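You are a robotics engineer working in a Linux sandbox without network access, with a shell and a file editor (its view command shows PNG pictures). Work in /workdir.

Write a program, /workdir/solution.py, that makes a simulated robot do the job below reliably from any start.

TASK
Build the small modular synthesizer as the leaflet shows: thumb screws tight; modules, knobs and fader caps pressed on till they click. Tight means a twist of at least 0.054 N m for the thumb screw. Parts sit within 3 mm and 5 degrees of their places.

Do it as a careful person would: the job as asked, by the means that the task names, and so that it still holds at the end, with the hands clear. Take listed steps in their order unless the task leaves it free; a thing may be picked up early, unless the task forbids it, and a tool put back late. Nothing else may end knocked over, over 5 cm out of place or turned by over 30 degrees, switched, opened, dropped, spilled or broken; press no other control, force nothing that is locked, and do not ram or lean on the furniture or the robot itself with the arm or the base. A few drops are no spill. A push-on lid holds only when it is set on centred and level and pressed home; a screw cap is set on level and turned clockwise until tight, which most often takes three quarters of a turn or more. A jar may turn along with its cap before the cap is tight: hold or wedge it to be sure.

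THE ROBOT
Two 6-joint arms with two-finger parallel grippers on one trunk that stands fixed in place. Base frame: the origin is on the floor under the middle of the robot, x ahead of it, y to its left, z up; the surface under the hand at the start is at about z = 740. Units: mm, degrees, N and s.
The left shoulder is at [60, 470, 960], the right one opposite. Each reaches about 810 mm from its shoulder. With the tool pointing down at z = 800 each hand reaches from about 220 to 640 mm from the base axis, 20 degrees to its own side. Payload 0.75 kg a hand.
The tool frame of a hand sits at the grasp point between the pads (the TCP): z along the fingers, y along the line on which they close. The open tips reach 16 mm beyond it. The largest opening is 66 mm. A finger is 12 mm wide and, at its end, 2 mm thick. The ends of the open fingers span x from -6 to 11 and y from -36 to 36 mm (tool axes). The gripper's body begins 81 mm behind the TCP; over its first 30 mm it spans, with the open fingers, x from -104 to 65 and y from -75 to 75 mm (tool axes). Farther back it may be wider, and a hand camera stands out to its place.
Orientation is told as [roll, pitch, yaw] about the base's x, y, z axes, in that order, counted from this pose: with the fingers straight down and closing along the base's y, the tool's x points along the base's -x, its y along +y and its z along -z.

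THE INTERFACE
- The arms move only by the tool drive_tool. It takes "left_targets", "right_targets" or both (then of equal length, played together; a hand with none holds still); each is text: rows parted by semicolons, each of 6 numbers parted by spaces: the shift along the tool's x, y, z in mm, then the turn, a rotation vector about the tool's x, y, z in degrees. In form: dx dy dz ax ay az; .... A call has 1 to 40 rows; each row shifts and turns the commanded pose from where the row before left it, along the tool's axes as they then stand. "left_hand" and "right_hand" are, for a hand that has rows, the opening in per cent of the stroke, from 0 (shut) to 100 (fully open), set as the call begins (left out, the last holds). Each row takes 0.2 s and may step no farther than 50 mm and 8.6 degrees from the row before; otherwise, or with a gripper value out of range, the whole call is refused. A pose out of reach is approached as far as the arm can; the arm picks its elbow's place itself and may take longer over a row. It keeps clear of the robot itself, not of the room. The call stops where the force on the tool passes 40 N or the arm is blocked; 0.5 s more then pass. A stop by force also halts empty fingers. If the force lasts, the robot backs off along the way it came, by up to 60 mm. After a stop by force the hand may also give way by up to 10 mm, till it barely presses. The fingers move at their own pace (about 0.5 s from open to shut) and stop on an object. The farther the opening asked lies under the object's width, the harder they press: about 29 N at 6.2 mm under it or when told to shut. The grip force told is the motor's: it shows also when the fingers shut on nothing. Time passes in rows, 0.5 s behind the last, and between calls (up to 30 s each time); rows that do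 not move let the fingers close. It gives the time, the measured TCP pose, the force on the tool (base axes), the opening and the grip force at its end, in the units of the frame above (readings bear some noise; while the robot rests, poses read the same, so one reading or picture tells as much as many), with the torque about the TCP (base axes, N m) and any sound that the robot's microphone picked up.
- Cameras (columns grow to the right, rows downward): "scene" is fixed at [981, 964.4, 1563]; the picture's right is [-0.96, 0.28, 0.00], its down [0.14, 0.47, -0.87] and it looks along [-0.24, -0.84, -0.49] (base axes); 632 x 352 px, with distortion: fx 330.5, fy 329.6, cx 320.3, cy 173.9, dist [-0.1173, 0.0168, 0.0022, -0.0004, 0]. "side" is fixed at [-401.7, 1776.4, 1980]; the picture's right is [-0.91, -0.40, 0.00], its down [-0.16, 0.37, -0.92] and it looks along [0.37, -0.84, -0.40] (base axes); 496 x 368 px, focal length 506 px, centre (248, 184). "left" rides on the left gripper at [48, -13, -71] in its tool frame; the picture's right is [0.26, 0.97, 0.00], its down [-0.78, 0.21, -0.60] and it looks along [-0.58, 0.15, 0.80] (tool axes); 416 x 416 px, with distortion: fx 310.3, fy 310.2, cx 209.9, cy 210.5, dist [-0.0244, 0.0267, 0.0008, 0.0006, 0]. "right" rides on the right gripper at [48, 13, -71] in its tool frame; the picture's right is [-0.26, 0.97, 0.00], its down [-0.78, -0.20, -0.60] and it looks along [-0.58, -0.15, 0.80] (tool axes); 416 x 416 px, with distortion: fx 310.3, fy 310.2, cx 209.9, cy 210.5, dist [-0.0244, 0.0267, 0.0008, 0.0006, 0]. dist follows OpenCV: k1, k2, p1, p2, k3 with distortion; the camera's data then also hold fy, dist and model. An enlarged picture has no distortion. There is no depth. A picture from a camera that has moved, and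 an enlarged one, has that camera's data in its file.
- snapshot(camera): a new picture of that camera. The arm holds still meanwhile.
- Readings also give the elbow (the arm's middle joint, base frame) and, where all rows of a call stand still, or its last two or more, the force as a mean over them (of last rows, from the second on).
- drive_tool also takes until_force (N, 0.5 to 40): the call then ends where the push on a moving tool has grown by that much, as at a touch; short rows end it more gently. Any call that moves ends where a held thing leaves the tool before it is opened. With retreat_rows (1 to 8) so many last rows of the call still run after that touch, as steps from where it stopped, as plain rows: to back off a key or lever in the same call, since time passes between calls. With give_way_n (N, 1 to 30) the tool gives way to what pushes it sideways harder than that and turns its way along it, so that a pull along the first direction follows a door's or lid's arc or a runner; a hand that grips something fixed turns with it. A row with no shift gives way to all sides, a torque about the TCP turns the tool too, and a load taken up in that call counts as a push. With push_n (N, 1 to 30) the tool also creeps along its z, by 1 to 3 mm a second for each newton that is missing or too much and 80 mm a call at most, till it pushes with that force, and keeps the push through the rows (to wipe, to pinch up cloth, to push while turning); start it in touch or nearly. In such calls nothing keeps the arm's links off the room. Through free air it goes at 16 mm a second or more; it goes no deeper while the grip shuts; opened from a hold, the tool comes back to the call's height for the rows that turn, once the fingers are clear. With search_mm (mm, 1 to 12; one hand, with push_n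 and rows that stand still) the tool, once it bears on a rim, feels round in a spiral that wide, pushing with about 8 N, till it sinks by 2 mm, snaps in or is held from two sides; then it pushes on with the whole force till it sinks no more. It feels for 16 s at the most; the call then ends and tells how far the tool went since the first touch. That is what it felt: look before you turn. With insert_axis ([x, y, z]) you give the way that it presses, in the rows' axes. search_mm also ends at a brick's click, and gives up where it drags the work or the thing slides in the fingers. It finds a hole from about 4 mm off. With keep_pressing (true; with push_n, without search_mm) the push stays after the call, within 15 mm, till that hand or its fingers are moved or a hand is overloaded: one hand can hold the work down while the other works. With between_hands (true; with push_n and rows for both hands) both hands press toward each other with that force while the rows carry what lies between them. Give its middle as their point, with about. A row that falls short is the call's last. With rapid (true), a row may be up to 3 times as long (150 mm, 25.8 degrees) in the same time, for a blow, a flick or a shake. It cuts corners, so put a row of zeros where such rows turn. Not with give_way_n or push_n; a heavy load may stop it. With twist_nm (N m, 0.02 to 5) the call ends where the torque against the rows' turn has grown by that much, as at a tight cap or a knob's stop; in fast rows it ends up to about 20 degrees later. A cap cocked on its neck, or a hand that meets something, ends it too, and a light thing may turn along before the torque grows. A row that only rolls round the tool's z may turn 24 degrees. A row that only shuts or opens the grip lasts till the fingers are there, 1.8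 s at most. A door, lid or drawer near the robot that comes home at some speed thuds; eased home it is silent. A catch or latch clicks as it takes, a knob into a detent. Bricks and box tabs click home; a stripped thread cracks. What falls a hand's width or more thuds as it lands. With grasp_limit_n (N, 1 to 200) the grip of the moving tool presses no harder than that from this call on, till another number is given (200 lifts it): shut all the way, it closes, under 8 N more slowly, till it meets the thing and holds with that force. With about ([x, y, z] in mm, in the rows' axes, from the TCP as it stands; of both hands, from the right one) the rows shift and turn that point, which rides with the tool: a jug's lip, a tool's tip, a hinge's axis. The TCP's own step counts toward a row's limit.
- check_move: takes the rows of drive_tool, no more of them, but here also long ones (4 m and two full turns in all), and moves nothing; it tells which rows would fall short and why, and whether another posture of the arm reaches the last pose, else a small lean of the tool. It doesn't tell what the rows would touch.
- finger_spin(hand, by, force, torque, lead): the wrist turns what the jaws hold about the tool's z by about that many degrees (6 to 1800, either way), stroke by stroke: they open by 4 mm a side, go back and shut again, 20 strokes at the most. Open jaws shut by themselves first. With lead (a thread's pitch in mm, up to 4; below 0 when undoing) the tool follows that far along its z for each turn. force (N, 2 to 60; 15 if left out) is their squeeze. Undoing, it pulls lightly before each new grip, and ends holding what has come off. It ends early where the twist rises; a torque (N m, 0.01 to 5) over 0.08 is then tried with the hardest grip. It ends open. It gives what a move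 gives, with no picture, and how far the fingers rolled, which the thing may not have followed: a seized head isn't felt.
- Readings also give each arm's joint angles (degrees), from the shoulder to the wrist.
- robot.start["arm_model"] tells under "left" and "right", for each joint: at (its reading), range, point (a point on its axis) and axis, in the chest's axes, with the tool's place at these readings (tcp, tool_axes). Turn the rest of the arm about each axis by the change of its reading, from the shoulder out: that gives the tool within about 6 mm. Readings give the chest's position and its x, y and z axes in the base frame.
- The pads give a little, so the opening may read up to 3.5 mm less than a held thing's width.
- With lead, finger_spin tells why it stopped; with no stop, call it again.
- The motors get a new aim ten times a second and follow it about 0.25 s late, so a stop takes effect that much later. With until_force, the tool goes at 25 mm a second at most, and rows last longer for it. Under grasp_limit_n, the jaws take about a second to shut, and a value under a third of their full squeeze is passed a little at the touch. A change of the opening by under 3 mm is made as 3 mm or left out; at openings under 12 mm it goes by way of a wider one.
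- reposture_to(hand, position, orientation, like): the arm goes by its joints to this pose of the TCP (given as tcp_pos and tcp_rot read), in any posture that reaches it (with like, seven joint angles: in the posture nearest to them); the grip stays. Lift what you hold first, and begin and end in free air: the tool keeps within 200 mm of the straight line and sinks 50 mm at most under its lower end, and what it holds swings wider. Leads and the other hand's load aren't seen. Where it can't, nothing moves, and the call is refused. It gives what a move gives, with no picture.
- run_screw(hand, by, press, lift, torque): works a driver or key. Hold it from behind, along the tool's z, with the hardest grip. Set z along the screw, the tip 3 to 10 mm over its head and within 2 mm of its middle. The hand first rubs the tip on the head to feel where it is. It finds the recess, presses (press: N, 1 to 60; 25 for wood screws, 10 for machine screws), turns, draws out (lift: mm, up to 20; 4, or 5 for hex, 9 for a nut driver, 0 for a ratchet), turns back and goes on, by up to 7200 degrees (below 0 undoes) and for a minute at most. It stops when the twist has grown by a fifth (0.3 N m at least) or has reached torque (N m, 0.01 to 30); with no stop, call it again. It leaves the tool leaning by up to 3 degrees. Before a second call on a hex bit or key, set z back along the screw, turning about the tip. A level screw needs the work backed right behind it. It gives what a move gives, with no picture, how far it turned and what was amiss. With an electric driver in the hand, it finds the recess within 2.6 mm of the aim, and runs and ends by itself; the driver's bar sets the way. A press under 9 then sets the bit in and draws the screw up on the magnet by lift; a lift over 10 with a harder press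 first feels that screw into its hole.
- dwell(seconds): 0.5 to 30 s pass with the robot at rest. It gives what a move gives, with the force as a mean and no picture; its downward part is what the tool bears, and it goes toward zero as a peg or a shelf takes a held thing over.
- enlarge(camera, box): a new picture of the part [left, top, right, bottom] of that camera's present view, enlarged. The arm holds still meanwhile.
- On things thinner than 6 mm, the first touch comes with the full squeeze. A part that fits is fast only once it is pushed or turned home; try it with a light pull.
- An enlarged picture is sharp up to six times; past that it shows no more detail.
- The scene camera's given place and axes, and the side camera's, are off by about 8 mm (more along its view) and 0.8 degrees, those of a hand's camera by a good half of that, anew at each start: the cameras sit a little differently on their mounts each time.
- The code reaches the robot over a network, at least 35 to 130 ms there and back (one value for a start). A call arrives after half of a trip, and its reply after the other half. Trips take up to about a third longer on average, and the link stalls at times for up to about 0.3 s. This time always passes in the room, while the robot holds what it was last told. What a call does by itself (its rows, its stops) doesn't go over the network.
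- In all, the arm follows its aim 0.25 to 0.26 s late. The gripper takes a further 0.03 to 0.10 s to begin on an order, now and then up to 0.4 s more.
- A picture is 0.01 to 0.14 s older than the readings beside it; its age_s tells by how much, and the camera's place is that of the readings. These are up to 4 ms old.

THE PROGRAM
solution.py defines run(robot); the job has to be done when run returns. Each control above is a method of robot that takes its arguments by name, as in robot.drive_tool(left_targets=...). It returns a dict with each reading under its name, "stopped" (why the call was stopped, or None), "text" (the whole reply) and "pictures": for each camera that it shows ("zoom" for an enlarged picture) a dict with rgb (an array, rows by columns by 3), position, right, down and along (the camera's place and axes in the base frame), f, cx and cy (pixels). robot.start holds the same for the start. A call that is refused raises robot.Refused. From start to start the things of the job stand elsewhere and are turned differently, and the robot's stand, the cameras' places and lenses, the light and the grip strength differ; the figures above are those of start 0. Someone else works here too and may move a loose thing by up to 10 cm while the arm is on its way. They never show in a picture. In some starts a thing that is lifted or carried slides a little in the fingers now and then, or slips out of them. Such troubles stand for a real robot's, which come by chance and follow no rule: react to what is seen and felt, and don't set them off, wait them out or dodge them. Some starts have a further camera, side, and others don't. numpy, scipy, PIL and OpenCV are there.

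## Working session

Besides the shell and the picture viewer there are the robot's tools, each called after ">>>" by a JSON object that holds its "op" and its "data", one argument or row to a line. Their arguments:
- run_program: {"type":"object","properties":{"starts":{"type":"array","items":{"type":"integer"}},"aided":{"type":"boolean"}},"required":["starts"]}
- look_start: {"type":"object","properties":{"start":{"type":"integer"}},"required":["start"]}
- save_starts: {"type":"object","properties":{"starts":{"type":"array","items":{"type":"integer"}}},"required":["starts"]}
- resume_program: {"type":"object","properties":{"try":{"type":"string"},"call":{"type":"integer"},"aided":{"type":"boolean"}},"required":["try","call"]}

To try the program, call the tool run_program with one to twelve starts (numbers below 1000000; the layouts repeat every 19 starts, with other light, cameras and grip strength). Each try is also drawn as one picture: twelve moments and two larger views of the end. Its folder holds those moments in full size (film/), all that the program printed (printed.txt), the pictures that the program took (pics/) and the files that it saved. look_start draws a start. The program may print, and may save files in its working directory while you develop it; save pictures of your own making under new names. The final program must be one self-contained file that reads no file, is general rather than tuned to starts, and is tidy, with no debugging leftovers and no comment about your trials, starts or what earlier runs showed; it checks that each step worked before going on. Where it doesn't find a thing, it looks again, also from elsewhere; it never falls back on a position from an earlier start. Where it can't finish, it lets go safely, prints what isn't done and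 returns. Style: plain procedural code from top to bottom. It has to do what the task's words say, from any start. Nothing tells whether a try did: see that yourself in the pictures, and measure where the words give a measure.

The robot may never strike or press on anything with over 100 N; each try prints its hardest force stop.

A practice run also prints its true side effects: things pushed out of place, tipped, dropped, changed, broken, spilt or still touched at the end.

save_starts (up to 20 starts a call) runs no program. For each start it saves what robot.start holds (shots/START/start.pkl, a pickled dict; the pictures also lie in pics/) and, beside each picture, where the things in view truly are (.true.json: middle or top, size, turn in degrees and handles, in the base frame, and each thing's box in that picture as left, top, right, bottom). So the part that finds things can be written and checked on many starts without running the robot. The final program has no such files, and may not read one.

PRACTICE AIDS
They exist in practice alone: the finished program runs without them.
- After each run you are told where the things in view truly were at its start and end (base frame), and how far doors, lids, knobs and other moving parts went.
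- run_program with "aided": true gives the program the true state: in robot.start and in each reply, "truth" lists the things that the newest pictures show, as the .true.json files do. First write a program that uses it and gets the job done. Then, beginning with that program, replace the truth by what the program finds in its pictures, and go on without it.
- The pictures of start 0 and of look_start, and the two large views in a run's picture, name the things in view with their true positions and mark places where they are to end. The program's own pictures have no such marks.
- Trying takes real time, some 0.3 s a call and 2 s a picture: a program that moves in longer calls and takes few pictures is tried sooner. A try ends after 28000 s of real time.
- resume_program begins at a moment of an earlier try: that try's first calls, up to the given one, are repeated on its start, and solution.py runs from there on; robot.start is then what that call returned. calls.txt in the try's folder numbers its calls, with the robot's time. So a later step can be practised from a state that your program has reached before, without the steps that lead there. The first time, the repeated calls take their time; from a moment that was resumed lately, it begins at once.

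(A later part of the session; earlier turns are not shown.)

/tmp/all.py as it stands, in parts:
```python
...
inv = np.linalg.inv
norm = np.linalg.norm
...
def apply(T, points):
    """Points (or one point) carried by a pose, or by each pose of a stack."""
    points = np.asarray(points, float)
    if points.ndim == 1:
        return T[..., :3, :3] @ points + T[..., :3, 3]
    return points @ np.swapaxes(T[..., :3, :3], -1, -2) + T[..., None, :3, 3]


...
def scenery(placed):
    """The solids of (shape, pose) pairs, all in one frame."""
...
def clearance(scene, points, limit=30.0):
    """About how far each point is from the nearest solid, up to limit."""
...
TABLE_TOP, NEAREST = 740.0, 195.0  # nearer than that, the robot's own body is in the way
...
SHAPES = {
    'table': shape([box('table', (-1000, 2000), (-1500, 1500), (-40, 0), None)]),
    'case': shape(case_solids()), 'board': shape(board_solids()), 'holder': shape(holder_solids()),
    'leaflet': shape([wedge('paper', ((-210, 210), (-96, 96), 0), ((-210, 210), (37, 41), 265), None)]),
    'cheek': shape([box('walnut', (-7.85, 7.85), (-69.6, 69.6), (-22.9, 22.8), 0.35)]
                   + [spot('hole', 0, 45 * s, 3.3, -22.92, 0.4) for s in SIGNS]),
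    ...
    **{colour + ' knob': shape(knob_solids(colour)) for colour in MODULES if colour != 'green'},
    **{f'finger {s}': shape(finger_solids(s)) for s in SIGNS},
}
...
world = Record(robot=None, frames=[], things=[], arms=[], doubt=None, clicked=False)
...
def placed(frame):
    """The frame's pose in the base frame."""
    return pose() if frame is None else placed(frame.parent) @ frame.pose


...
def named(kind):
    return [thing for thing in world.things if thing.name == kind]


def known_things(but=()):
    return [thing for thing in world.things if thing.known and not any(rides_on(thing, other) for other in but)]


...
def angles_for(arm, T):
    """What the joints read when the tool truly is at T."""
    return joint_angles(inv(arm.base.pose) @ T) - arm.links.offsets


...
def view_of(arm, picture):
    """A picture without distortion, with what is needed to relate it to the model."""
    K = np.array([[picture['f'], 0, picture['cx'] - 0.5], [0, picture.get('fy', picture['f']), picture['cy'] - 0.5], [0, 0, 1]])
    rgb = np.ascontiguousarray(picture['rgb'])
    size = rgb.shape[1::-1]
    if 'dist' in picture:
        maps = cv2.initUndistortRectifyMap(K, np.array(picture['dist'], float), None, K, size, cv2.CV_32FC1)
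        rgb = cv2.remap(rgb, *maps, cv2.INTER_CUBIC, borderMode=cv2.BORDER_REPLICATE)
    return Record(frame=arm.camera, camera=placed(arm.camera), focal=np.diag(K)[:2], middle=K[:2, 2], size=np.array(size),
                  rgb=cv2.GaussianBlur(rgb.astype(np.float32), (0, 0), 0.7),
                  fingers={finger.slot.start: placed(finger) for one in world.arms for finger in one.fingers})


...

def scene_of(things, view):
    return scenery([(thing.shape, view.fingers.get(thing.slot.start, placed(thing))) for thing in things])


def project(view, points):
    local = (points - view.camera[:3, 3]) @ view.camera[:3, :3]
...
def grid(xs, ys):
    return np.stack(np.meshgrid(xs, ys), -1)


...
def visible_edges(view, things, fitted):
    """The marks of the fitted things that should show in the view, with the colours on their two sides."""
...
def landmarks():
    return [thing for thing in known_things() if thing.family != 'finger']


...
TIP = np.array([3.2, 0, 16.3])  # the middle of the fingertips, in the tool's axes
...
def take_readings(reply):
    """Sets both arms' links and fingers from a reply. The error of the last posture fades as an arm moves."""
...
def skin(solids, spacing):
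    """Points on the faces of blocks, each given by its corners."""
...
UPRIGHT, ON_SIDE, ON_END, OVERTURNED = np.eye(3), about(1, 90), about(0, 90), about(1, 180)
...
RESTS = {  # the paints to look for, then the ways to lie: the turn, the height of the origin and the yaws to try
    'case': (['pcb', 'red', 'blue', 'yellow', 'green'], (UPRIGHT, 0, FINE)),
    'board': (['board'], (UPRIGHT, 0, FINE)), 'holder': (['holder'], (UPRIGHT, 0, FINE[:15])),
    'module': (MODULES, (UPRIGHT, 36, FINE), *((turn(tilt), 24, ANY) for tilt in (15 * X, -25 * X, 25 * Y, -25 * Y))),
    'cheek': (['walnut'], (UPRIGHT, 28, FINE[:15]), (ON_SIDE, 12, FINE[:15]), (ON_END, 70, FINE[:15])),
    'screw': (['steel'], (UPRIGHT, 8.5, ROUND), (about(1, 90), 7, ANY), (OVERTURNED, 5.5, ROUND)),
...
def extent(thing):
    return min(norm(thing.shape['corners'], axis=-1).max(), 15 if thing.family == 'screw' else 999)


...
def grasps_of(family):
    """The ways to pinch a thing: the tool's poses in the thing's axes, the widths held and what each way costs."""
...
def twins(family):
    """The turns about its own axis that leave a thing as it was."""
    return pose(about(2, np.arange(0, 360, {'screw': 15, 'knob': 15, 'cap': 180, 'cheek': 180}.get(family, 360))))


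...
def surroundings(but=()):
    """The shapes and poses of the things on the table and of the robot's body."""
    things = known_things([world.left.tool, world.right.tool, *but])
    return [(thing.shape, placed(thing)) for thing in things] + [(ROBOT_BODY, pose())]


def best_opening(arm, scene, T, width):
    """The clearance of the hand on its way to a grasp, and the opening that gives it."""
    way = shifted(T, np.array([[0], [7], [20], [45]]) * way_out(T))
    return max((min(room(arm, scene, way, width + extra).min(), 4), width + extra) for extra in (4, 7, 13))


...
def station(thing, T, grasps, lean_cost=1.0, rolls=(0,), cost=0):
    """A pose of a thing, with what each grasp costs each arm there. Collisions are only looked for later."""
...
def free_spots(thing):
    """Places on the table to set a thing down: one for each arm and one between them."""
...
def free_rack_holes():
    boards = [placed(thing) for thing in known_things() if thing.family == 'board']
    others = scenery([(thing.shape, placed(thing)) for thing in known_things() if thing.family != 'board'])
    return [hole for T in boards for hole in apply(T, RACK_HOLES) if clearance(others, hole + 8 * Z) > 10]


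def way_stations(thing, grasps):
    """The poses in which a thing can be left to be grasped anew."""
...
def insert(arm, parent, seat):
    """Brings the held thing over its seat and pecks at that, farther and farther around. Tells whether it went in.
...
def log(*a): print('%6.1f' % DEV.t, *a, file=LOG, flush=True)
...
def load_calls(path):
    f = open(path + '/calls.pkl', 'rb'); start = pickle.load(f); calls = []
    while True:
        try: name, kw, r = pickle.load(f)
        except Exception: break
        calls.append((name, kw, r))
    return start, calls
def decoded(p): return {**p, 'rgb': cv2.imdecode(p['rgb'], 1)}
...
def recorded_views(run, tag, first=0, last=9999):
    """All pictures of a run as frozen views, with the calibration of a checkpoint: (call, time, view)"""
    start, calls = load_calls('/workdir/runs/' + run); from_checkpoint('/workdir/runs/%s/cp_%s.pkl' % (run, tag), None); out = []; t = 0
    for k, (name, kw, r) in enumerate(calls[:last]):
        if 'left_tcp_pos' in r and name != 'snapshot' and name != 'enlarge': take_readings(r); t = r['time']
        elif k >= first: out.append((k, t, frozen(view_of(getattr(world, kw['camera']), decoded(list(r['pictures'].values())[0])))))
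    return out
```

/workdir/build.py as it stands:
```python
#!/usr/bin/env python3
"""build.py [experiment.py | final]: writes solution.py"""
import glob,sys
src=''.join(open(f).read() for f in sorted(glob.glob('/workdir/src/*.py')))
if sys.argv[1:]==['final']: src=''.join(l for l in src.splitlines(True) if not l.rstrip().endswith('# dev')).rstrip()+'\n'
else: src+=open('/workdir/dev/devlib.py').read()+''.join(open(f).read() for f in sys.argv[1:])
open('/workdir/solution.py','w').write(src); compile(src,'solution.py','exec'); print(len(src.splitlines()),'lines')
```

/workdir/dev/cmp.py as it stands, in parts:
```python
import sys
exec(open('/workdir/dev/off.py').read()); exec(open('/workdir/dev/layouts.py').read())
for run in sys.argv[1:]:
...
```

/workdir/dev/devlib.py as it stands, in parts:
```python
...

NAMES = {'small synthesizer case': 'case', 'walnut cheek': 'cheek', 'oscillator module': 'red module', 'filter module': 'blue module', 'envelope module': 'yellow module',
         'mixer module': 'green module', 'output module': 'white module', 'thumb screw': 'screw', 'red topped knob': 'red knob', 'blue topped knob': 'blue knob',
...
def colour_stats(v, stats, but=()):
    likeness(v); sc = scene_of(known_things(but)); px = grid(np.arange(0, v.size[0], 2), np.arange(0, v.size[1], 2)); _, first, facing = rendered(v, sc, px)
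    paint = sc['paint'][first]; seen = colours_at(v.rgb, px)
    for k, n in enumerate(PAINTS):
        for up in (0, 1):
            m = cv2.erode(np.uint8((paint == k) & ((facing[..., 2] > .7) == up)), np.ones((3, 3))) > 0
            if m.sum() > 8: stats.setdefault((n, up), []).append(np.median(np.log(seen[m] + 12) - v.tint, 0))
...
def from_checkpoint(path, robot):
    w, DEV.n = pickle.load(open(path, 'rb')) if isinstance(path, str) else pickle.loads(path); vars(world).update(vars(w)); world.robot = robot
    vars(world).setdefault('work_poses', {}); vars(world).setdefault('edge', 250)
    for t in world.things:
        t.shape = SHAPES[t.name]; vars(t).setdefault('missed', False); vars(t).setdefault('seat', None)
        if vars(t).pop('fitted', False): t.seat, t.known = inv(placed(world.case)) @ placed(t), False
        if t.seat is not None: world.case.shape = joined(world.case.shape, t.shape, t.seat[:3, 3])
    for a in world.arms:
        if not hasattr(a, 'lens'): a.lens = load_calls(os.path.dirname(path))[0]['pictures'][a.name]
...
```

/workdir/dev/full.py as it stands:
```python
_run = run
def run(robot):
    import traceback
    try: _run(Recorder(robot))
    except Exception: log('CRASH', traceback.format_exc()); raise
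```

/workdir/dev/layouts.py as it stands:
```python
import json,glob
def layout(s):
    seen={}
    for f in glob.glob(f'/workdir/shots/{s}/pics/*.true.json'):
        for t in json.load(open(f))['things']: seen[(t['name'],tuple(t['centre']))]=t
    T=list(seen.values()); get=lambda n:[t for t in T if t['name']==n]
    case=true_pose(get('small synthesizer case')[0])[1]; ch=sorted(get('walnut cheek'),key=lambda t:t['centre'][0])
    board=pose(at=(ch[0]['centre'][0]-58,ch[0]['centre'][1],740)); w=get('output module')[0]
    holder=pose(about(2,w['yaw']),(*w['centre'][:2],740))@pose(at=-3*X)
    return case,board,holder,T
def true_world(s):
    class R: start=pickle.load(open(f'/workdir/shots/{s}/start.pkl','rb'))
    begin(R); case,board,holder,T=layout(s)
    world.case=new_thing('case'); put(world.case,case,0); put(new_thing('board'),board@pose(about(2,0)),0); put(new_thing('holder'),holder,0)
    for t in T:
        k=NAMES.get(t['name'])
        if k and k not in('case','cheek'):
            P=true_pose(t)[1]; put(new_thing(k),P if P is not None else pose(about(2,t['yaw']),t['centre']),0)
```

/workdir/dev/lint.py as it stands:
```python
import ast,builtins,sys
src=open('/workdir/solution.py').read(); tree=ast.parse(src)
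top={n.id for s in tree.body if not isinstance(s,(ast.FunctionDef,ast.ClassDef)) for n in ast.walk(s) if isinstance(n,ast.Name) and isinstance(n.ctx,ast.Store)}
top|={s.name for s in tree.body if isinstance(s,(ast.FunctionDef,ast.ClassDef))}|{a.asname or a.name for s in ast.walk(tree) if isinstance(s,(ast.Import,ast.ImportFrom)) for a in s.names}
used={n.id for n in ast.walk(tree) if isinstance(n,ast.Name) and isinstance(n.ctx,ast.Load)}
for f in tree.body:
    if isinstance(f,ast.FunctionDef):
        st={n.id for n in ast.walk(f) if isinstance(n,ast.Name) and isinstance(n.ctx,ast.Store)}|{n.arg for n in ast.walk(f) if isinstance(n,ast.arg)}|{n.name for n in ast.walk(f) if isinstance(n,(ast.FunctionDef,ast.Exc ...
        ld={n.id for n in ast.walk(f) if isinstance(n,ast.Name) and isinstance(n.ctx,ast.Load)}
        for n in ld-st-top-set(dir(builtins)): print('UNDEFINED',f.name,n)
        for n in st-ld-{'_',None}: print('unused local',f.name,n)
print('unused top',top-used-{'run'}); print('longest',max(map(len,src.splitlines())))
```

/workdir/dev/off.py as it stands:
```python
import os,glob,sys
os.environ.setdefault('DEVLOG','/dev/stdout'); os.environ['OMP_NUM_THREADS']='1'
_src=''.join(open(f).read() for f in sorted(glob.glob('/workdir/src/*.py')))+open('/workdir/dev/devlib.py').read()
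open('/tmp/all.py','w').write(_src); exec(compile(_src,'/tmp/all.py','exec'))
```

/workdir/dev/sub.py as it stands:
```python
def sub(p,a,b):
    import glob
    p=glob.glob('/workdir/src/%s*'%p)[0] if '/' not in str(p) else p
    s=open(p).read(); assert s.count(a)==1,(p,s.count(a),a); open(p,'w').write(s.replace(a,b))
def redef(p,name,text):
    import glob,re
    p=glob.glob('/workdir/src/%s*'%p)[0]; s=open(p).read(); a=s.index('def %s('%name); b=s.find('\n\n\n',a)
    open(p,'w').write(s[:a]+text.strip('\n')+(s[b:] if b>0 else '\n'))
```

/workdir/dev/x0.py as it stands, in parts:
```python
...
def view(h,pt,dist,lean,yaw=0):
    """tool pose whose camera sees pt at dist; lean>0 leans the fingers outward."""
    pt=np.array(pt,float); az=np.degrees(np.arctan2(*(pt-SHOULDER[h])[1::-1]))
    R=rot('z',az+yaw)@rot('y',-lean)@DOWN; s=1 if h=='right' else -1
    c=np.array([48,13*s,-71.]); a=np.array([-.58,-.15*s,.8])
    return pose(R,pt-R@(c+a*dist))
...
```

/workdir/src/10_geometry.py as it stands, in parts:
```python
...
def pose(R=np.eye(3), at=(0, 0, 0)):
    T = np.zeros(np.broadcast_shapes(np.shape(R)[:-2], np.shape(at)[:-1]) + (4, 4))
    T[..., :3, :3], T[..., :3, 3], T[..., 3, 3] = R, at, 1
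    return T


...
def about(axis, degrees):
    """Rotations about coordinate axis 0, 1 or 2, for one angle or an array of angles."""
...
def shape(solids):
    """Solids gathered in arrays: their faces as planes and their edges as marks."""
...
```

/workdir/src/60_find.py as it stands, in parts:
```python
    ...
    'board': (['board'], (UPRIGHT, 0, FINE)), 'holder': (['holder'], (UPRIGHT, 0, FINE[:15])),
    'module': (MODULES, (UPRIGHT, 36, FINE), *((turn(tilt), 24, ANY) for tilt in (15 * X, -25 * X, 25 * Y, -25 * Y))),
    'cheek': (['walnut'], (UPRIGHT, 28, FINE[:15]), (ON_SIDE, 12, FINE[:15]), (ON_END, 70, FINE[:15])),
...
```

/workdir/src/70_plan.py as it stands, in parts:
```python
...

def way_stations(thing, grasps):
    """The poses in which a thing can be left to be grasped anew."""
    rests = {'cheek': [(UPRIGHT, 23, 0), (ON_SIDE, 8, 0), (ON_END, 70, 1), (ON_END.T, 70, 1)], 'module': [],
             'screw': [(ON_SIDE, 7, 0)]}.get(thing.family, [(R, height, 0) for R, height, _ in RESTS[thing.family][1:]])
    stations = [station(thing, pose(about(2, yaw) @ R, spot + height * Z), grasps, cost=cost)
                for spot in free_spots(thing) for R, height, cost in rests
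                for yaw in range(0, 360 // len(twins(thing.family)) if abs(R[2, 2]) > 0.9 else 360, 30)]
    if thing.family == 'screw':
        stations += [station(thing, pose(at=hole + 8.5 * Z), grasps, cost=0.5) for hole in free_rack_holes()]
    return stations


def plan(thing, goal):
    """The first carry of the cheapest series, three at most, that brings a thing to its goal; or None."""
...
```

View /workdir/v/a.png

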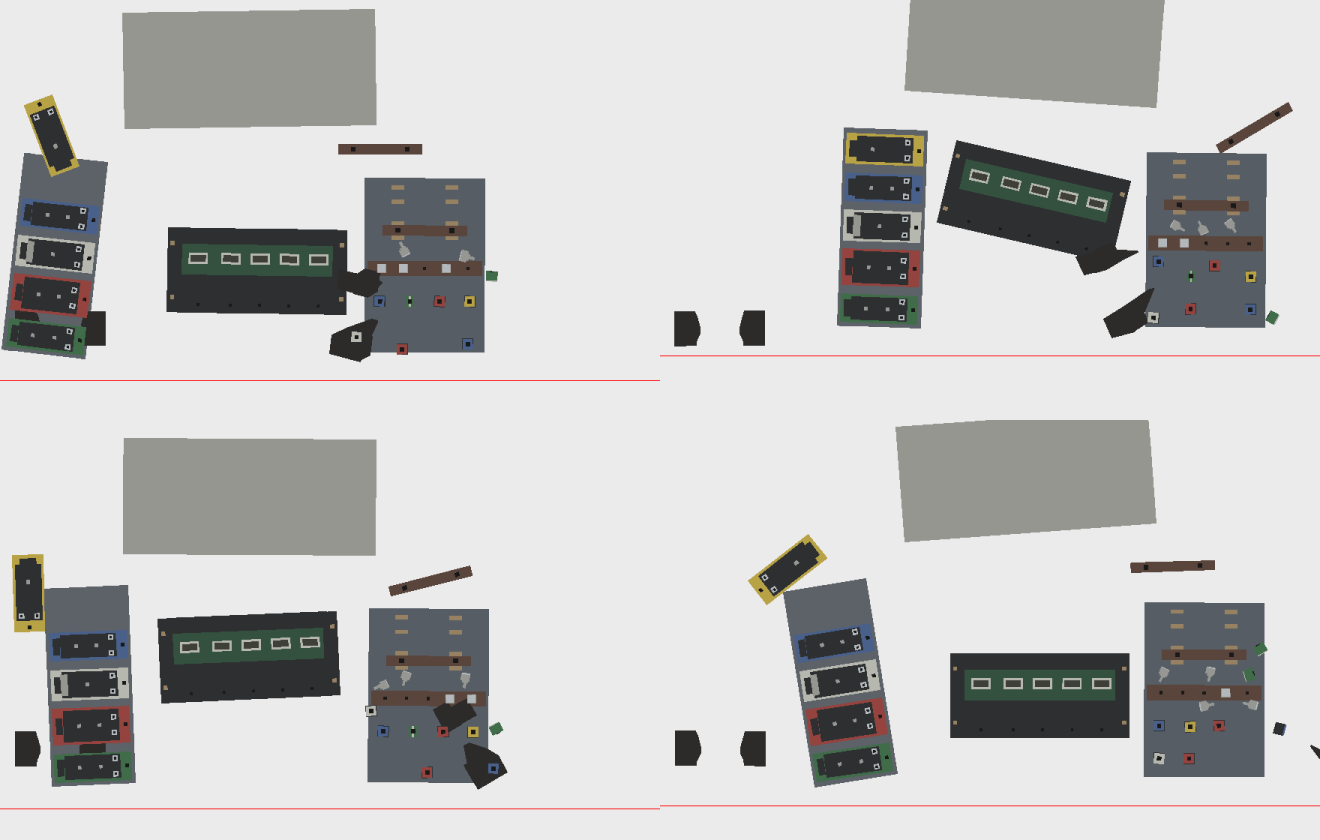

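```bash
cd /workdir && cat > /tmp/t4.py <<'EOF'
exec(open('/workdir/dev/off.py').read())
vs=recorded_views('027_start48','survey',0,60)
print([(t.name,t.family) for t in world.things[:6]], [t.name for t in landmarks()][:6])
start,calls=load_calls('/workdir/runs/027_start48')
for name,kw,r in calls[:45]:
    if name!='snapshot': take_readings(r); continue
    v=view_of(world.left,decoded(r['pictures']['left'])); e=visible_edges(v,known_things(),landmarks())
    pl=np.minimum(norm(np.log(e.beyond/e.behind),axis=1),1); print([(int((e.owner==k).sum()),round(float(pl[e.owner==k].sum()),1)) for k in (1,2)],end=' ')
EOF
python3 /tmp/t4.py; echo; grep -n "finger" src/*.py | grep -n "family"; grep -a -c "finger_" runs/026_start28/log.txt; grep -a -c " view " runs/026_start28/log.txt
```

```text
[('table', 'table'), ('finger -1', '-1'), ('finger 1', '1'), ('finger -1', '-1'), ('finger 1', '1'), ('case', 'case')] ['table', 'finger -1', 'finger 1', 'finger -1', 'finger 1', 'case']
[(25, 22.5), (27, 26.0)] [(32, 31.9), (32, 31.4)] [(26, 26.0), (27, 25.6)] [(24, 23.5), (32, 31.4)] [(25, 22.2), (27, 26.8)] [(26, 23.0), (31, 28.6)] [(26, 24.8), (27, 27.0)] [(28, 28.0), (32, 29.4)] [(26, 25.4), (27, 27.0)] [(32, 29.0), (32, 32.0)] [(26, 24.8), (27, 22.3)] [(25, 23.8), (32, 26.8)] [(26, 26.0), (27, 26.9)] [(26, 26.0), (27, 26.9)] [(25, 21.0), (27, 24.0)] [(26, 26.0), (26, 24.5)] [(26, 25.8), (27, 21.8)] [(26, 26.0), (27, 26.0)] [(26, 26.0), (27, 22.5)] [(26, 26.0), (27, 24.2)] [(26, 26.0), (27, 26.9)] 
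13:src/40_vision.py:175:            offset = np.sum(shift(edges.pixel) * edges.normal, 1) * [things[k].family != 'finger' for k in edges.owner]
14:src/40_vision.py:205:    return [thing for thing in known_things() if thing.family != 'finger']
97
213
```

```bash
cd /workdir
cat > /tmp/e.py <<'EOF'
exec(open('dev/sub.py').read())
sub('20',"f'finger {s}'","f'{s} finger'"); sub('50',"f'finger {s}'","f'{s} finger'"); sub('55',"'finger 1'","'1 finger'")
sub('40'," * [things[k].family != 'finger' for k in edges.owner]","")
sub('40',"fingers={finger.slot.start: placed(finger) for one in world.arms for finger in one.fingers})","fingers={finger.slot.start: inv(placed(arm.camera)) @ placed(finger) for one in world.arms for finger in one.fingers})")
redef('40','scene_of','''def scene_of(things, view):
    """The things' solids, with the fingers where they were when the view was taken."""
    fingers = {slot: view.camera @ T for slot, T in view.fingers.items()}
    return scenery([(thing.shape, fingers.get(thing.slot.start, placed(thing))) for thing in things])
''')
s=open('dev/devlib.py').read()
s=s.replace("        t.shape = SHAPES[t.name];","        if t.name.startswith('finger'): t.name, t.family = t.family + ' finger', 'finger'\n        t.shape = SHAPES[t.name];")
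open('dev/devlib.py','w').write(s)
EOF
python3 /tmp/e.py; cat > /tmp/t4.py <<'EOF'
exec(open('/workdir/dev/off.py').read()); exec(open('/workdir/dev/layouts.py').read())
for s in range(19):
    T=layout(s)[3]; print(s,[(t['centre'],t['yaw'],t['tilt']) for t in T if t['name']=='envelope module' and t['tilt']>1],[(t['centre'],t['yaw'],t['tilt'], round(norm(np.subtract(t['centre'][:2],(60,-470))))) for t in sorted([t for t in T if t['name']=='walnut cheek'],key=lambda t:t['centre'][0])[1:]])
for r in (47,48,51):
    from_checkpoint(f'/workdir/runs/027_start{r}/cp_survey.pkl',None); T=placed(named('yellow module')[0]); print(T[2])
from_checkpoint(f'/workdir/runs/027_start48/cp_survey.pkl',None)
th=max(named('cheek'),key=lambda t:placed(t)[0,3]); g=grasps_of('cheek'); st=station(th,placed(th),g,rolls=(0,-8,8,-16,16,-24,24))
print(np.isfinite(st.costs).sum((2))); sc=scenery(surroundings())
for k in np.argsort(st.costs.ravel())[:8]:
    i=np.unravel_index(k,st.costs.shape); T=st.tools[i[1:]]; print(i,st.costs[i].round(1),angles_for(world.right,T),apply(g.poses[i[2]],TIP),best_opening(world.right,sc,T,16))
EOF
python3 /tmp/t4.py | sed 's/np.int64//g; s/np.float64//g'
```

```text
0 [] [([498.0, -255.0, 772.0], 0.0, 0, 488)]
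1 [] [([694.0, -315.0, 763.0], -9.0, 0, 653)]
2 [] [([680.0, -264.0, 768.0], 104.0, 4, 653)]
3 [] [([631.0, -373.0, 763.0], -26.0, 0, 579)]
4 [] [([568.0, -396.0, 763.0], -149.0, 0, 513)]
5 [([642.0, 443.0, 759.0], 179.0, 8)] [([630.0, -243.0, 763.0], -20.0, 0, 614)]
6 [([616.0, 388.0, 759.0], 16.0, 8)] [([575.0, -242.0, 768.0], 131.0, 5, 563)]
7 [([592.0, 367.0, 763.0], 155.0, 29)] [([598.0, -295.0, 751.0], 0.0, 88, 566)]
8 [([599.0, 339.0, 759.0], 128.0, 8)] [([545.0, -314.0, 769.0], 152.0, 9, 509)]
9 [([596.0, 512.0, 759.0], -88.0, 8)] [([621.0, -158.0, 763.0], 15.0, 0, 642)]
10 [([644.0, 466.0, 759.0], 111.0, 8)] [([624.0, -80.0, 763.0], 0.0, 0, 686)]
11 [] [([560.0, -196.0, 748.0], -1.0, 90, 570)]
12 [] [([591.0, -272.0, 763.0], -152.0, 0, 567)]
13 [([630.0, 339.0, 759.0], -142.0, 8)] [([635.0, -302.0, 763.0], -178.0, 0, 599)]
14 [([597.0, 352.0, 759.0], 147.0, 8)] [([556.0, -353.0, 769.0], -128.0, 6, 510)]
15 [] [([668.0, -433.0, 763.0], -149.0, 0, 609)]
16 [] [([652.0, -310.0, 763.0], -162.0, 0, 613)]
17 [] [([571.0, -286.0, 748.0], -9.0, 90, 543)]
18 [([649.0, 358.0, 764.0], 90.0, 14)] [([548.0, -272.0, 772.0], -179.0, 0, 527)]
[  0.02   0.14   0.99 762.02]
[ -0.01   0.14   0.99 762.35]
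[  0.     0.13   0.99 762.12]
[[  0   0   0   0   0   0   0   0   0   0   0   0   0   0]
 [  0   0  23   0  67   0 104   0  19   0  46   0  60   0]]
((1), (8), (670)) 3.2 [18.1  61.78 49.32 46.85 55.83 94.96] [ 0. 60. 15.] (4, 29)
((1), (2), (14)) 3.3 [ 18.56  61.79  48.46  46.37  56.15 -83.93] [  0. -60.  15.] (4, 29)
((1), (8), (706)) 3.3 [18.1  62.45 49.19 47.12 55.44 94.5 ] [ 0. 60.  9.] (4, 29)
((1), (8), (669)) 3.3 [ 20.92  62.76  42.94  32.19  59.65 106.74] [ 0. 60. 15.] (4, 29)
((1), (2), (50)) 3.4 [ 18.56  62.45  48.35  46.64  55.76 -84.39] [  0. -60.   9.] (4, 29)
((1), (8), (705)) 3.5 [ 20.92  63.35  42.94  32.38  59.14 106.4 ] [ 0. 60.  9.] (4, 29)
((1), (8), (562)) 3.5 [19.97 63.8  45.21 45.54 56.17 98.3 ] [ 0. 40. 15.] (4, 29)
((1), (2), (15)) 3.5 [ 21.42  63.18  41.46  31.75  60.35 -72.16] [  0. -60.  15.] (4, 29)
```

```bash
cd /workdir && cat > /tmp/t4.py <<'EOF'
exec(open('/workdir/dev/off.py').read())
for r in (48,47,53,51,49,45):
    from_checkpoint(f'/workdir/runs/027_start{r}/cp_survey.pkl',None)
    th=max(named('cheek'),key=lambda t:placed(t)[0,3]); sc=scenery(surroundings([th,world.table]))
    print(r,[(s[:2].round(),clearance(sc,s+5*Z,200).round()) for s in free_spots(th)], [s[:2].round() for s in free_spots(named('screw')[0])])
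EOF
python3 /tmp/t4.py | sed 's/array//g; s/np.float..//g'
```

```text
48 [(([ 370., -420.]), np.int64(146)), (([ 490., -420.]), np.int64(156)), (([ 370., -420.]), np.int64(146))] [([280.,  30.]), ([ 415., -420.]), ([280.,  30.])]
47 [(([310.,  45.]), np.int64(103)), (([ 445., -420.]), np.int64(156)), (([310.,  45.]), np.int64(103))] [([295.,  45.]), ([ 415., -420.]), ([295.,  30.])]
53 [(([445., 405.]), np.int64(154)), (([355., -90.]), np.int64(105)), (([370.,   0.]), np.int64(111))] [([475., 345.]), ([ 355., -135.]), ([355.,   0.])]
51 [(([415., 420.]), np.int64(102)), (([325., 420.]), np.int64(116)), (([325., 420.]), np.int64(116))] [([415., 420.]), ([ 280., -180.]), ([265.,   0.])]
49 [(([280.,  60.]), np.int64(114)), (([ 445., -420.]), np.int64(122)), (([280.,  15.]), np.int64(111))] [([265.,  15.]), ([ 415., -420.]), ([265.,   0.])]
45 [(([265.,   0.]), np.int64(100)), (([265., -45.]), np.int64(107)), (([265.,   0.]), np.int64(100))] [([265.,  15.]), ([265., -60.]), ([265.,   0.])]
```

```bash
cd /workdir && cat > /tmp/e.py <<'EOF'
exec(open('dev/sub.py').read())
redef('70','free_spots','''def free_spots(scene, size):
    """Places on the table to set a thing down: a roomy one for each arm, and one between them that may be narrow."""
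    spots = np.insert(grid(np.arange(250, 540, 15), np.arange(-420, 421, 15)).reshape(-1, 2), 2, TABLE_TOP + 5, 1)
    gaps = np.minimum(clearance(scene, spots, size + 80), spots[:, 0] - world.edge + 20)
    reach = np.array([np.maximum(abs(norm(spots[:, :2] - arm.shoulder[:2, 3], axis=1) - 430) - 80, 0) for arm in world.arms])
    return [spots[np.argmax(gaps - far - 500 * (gaps < need + 12))] - 5 * Z
            for far, need in ((0.4 * reach[0], size), (0.4 * reach[1], size), (0.8 * reach.max(0), min(size, 25)))]
''')
redef('70','way_stations','''def way_stations(thing, grasps):
    """The poses in which a thing can be left to be grasped anew."""
    rests = {'cheek': [(UPRIGHT, 23, 0), (ON_SIDE, 8, 0), (ON_END, 70, 1), (ON_END.T, 70, 1)], 'module': [(about(0, 8), 22.2, 2)],
             'screw': [(ON_SIDE, 7, 0)]}.get(thing.family, [(R, height, 0) for R, height, _ in RESTS[thing.family][1:]])
    scene, outside = scenery(surroundings([thing, world.table])), skin(thing.shape['corners'], 15)
    poses = [(pose(about(2, yaw) @ R, spot + height * Z), cost) for spot in free_spots(scene, extent(thing)) for R, height, cost in rests
             for yaw in range(0, 360 // len(twins(thing.family)) if abs(R[2, 2]) > 0.9 else 360, 30)]
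    stations = [station(thing, T, grasps, cost=cost) for T, cost in poses
                if clearance(scene, apply(T, outside)).min() > 10 and apply(T, outside)[:, 0].min() > world.edge]
    if thing.family == 'screw':
        stations += [station(thing, pose(at=hole + 8.5 * Z), grasps, cost=0.5) for hole in free_rack_holes()]
    return stations
''')
sub('60',"(15 * X, -25 * X","(11 * X, -25 * X")
EOF
python3 /tmp/e.py; grep -n "def clearance" -A12 src/10_geometry.py; (python3 dev/dry.py 027_start{45,48,49} > /tmp/o1 2>&1 &  python3 dev/dry.py 027_start{51,53,47} > /tmp/o2 2>&1; wait); cat /tmp/o1 /tmp/o2 | cut -c1-200
```

```text
190:def clearance(scene, points, limit=30.0):
191-    """About how far each point is from the nearest solid, up to limit."""
192-    flat = points.reshape(-1, 3)
193-    point, solid = np.nonzero(cdist(flat, scene['centre']) < scene['extent'] + limit)
194-    beyond = np.einsum('nij,nj->ni', scene['normals'][solid], flat[point]) - scene['offsets'][solid]
195-    k = np.flatnonzero(scene['radius'][solid] > 0)
196-    radial = norm(np.cross(flat[point[k]] - scene['centre'][solid[k]], scene['axis'][solid[k]]), axis=1)
197-    beyond[k, 0], beyond[k, 1:4] = radial - scene['radius'][solid[k]], -1e3
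198-    gaps = np.full(len(flat), limit)
199-    np.minimum.at(gaps, point, norm(np.maximum(beyond, 0), axis=1) + np.minimum(beyond.max(1), 0))
200-    return gaps.reshape(points.shape[:-1])
201-
202-
027_start45 L 7 ch:0r ch:10rll [W 2/2 280,85,-90] mo:0l mo:0l mo:5l mo:0l mo:0l [W 4/2 308,25,-74] sc:0r sc:0r sc:0r sc:12rrr sc:8rr kn:1r kn:1r kn:0r kn:7rrr kn:0r kn:0r ca:0r ca:6rrr 26s
027_start48 L 10 ch:0r ch:7rl [W 1/1 396,160,-90] mo:0l mo:0l mo:0l mo:0l mo:0l [W 9/2 396,160,-90] sc:4l sc:6l sc:4r sc:9rrr sc:X!!screw [ 448.1 -223.   755.9] yaw 158.3 tilt 87.3 kn:1l kn:2rl kn:1l 
027_start49 L 11 ch:0r ch:10rrl [W 2/1 351,130,-90] mo:0l mo:0l mo:0l mo:0l mo:0l [W 7/2 309,85,-74] sc:2r sc:0r sc:10rrr sc:8rrr sc:11rrr kn:4r kn:3r kn:2r kn:6rr kn:0r kn:0r ca:5rr ca:7rrr 30s
027_start51 L 13 ch:0r ch:3rl [W 8/2 331,-5,-82] mo:0l mo:0l mo:2l mo:1l mo:3l [W 1/1 345,-80,-74] sc:0r sc:6rr sc:X6rr sc:XX!!screw [ 399.8 -439.4  756.1] yaw -107.8 tilt 86.1 sc:X!!screw [ 398.  -35
027_start53 L 15 ch:0r ch:5rl [W 29/2 353,-65,-90] mo:0l mo:0l mo:2l mo:5l mo:15lr [W 2/1 381,-80,-82] sc:0r sc:0r sc:8rrr sc:X9rrr sc:X!!screw [ 490.3 -355.5  756.1] yaw -159.9 tilt 87.9 kn:0r kn:0r 
027_start47 L 9 ch:3r ch:5rl [W 1/1 395,160,-90] mo:0l mo:0l mo:0l mo:0l mo:0l [W 9/2 395,160,-90] sc:6rl sc:6rl sc:X11rr sc:X9rr sc:X!!screw [434.1 -90.7 755.8] yaw -26.1 tilt 89.3 kn:2rl kn:2rl kn:1
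```

```bash
cd /workdir && sed -i 's/gaps = np.full(len(flat), limit)/gaps = np.full(len(flat), float(limit))/' src/10_geometry.py && python3 build.py final && python3 dev/lint.py; python3 build.py dev/full.py && rm -rf src_028 && cp -r src src_028; df -h /workdir | tail -1; du -sh runs; free -g | head -2
```

```text
2001 lines
unused top set()
longest 147
2138 lines
/dev/vda        252G  6.0G   76G   8% /
3.4G	runs
               total        used        free      shared  buff/cache   available
Mem:               3           0           3           0           0           3
```

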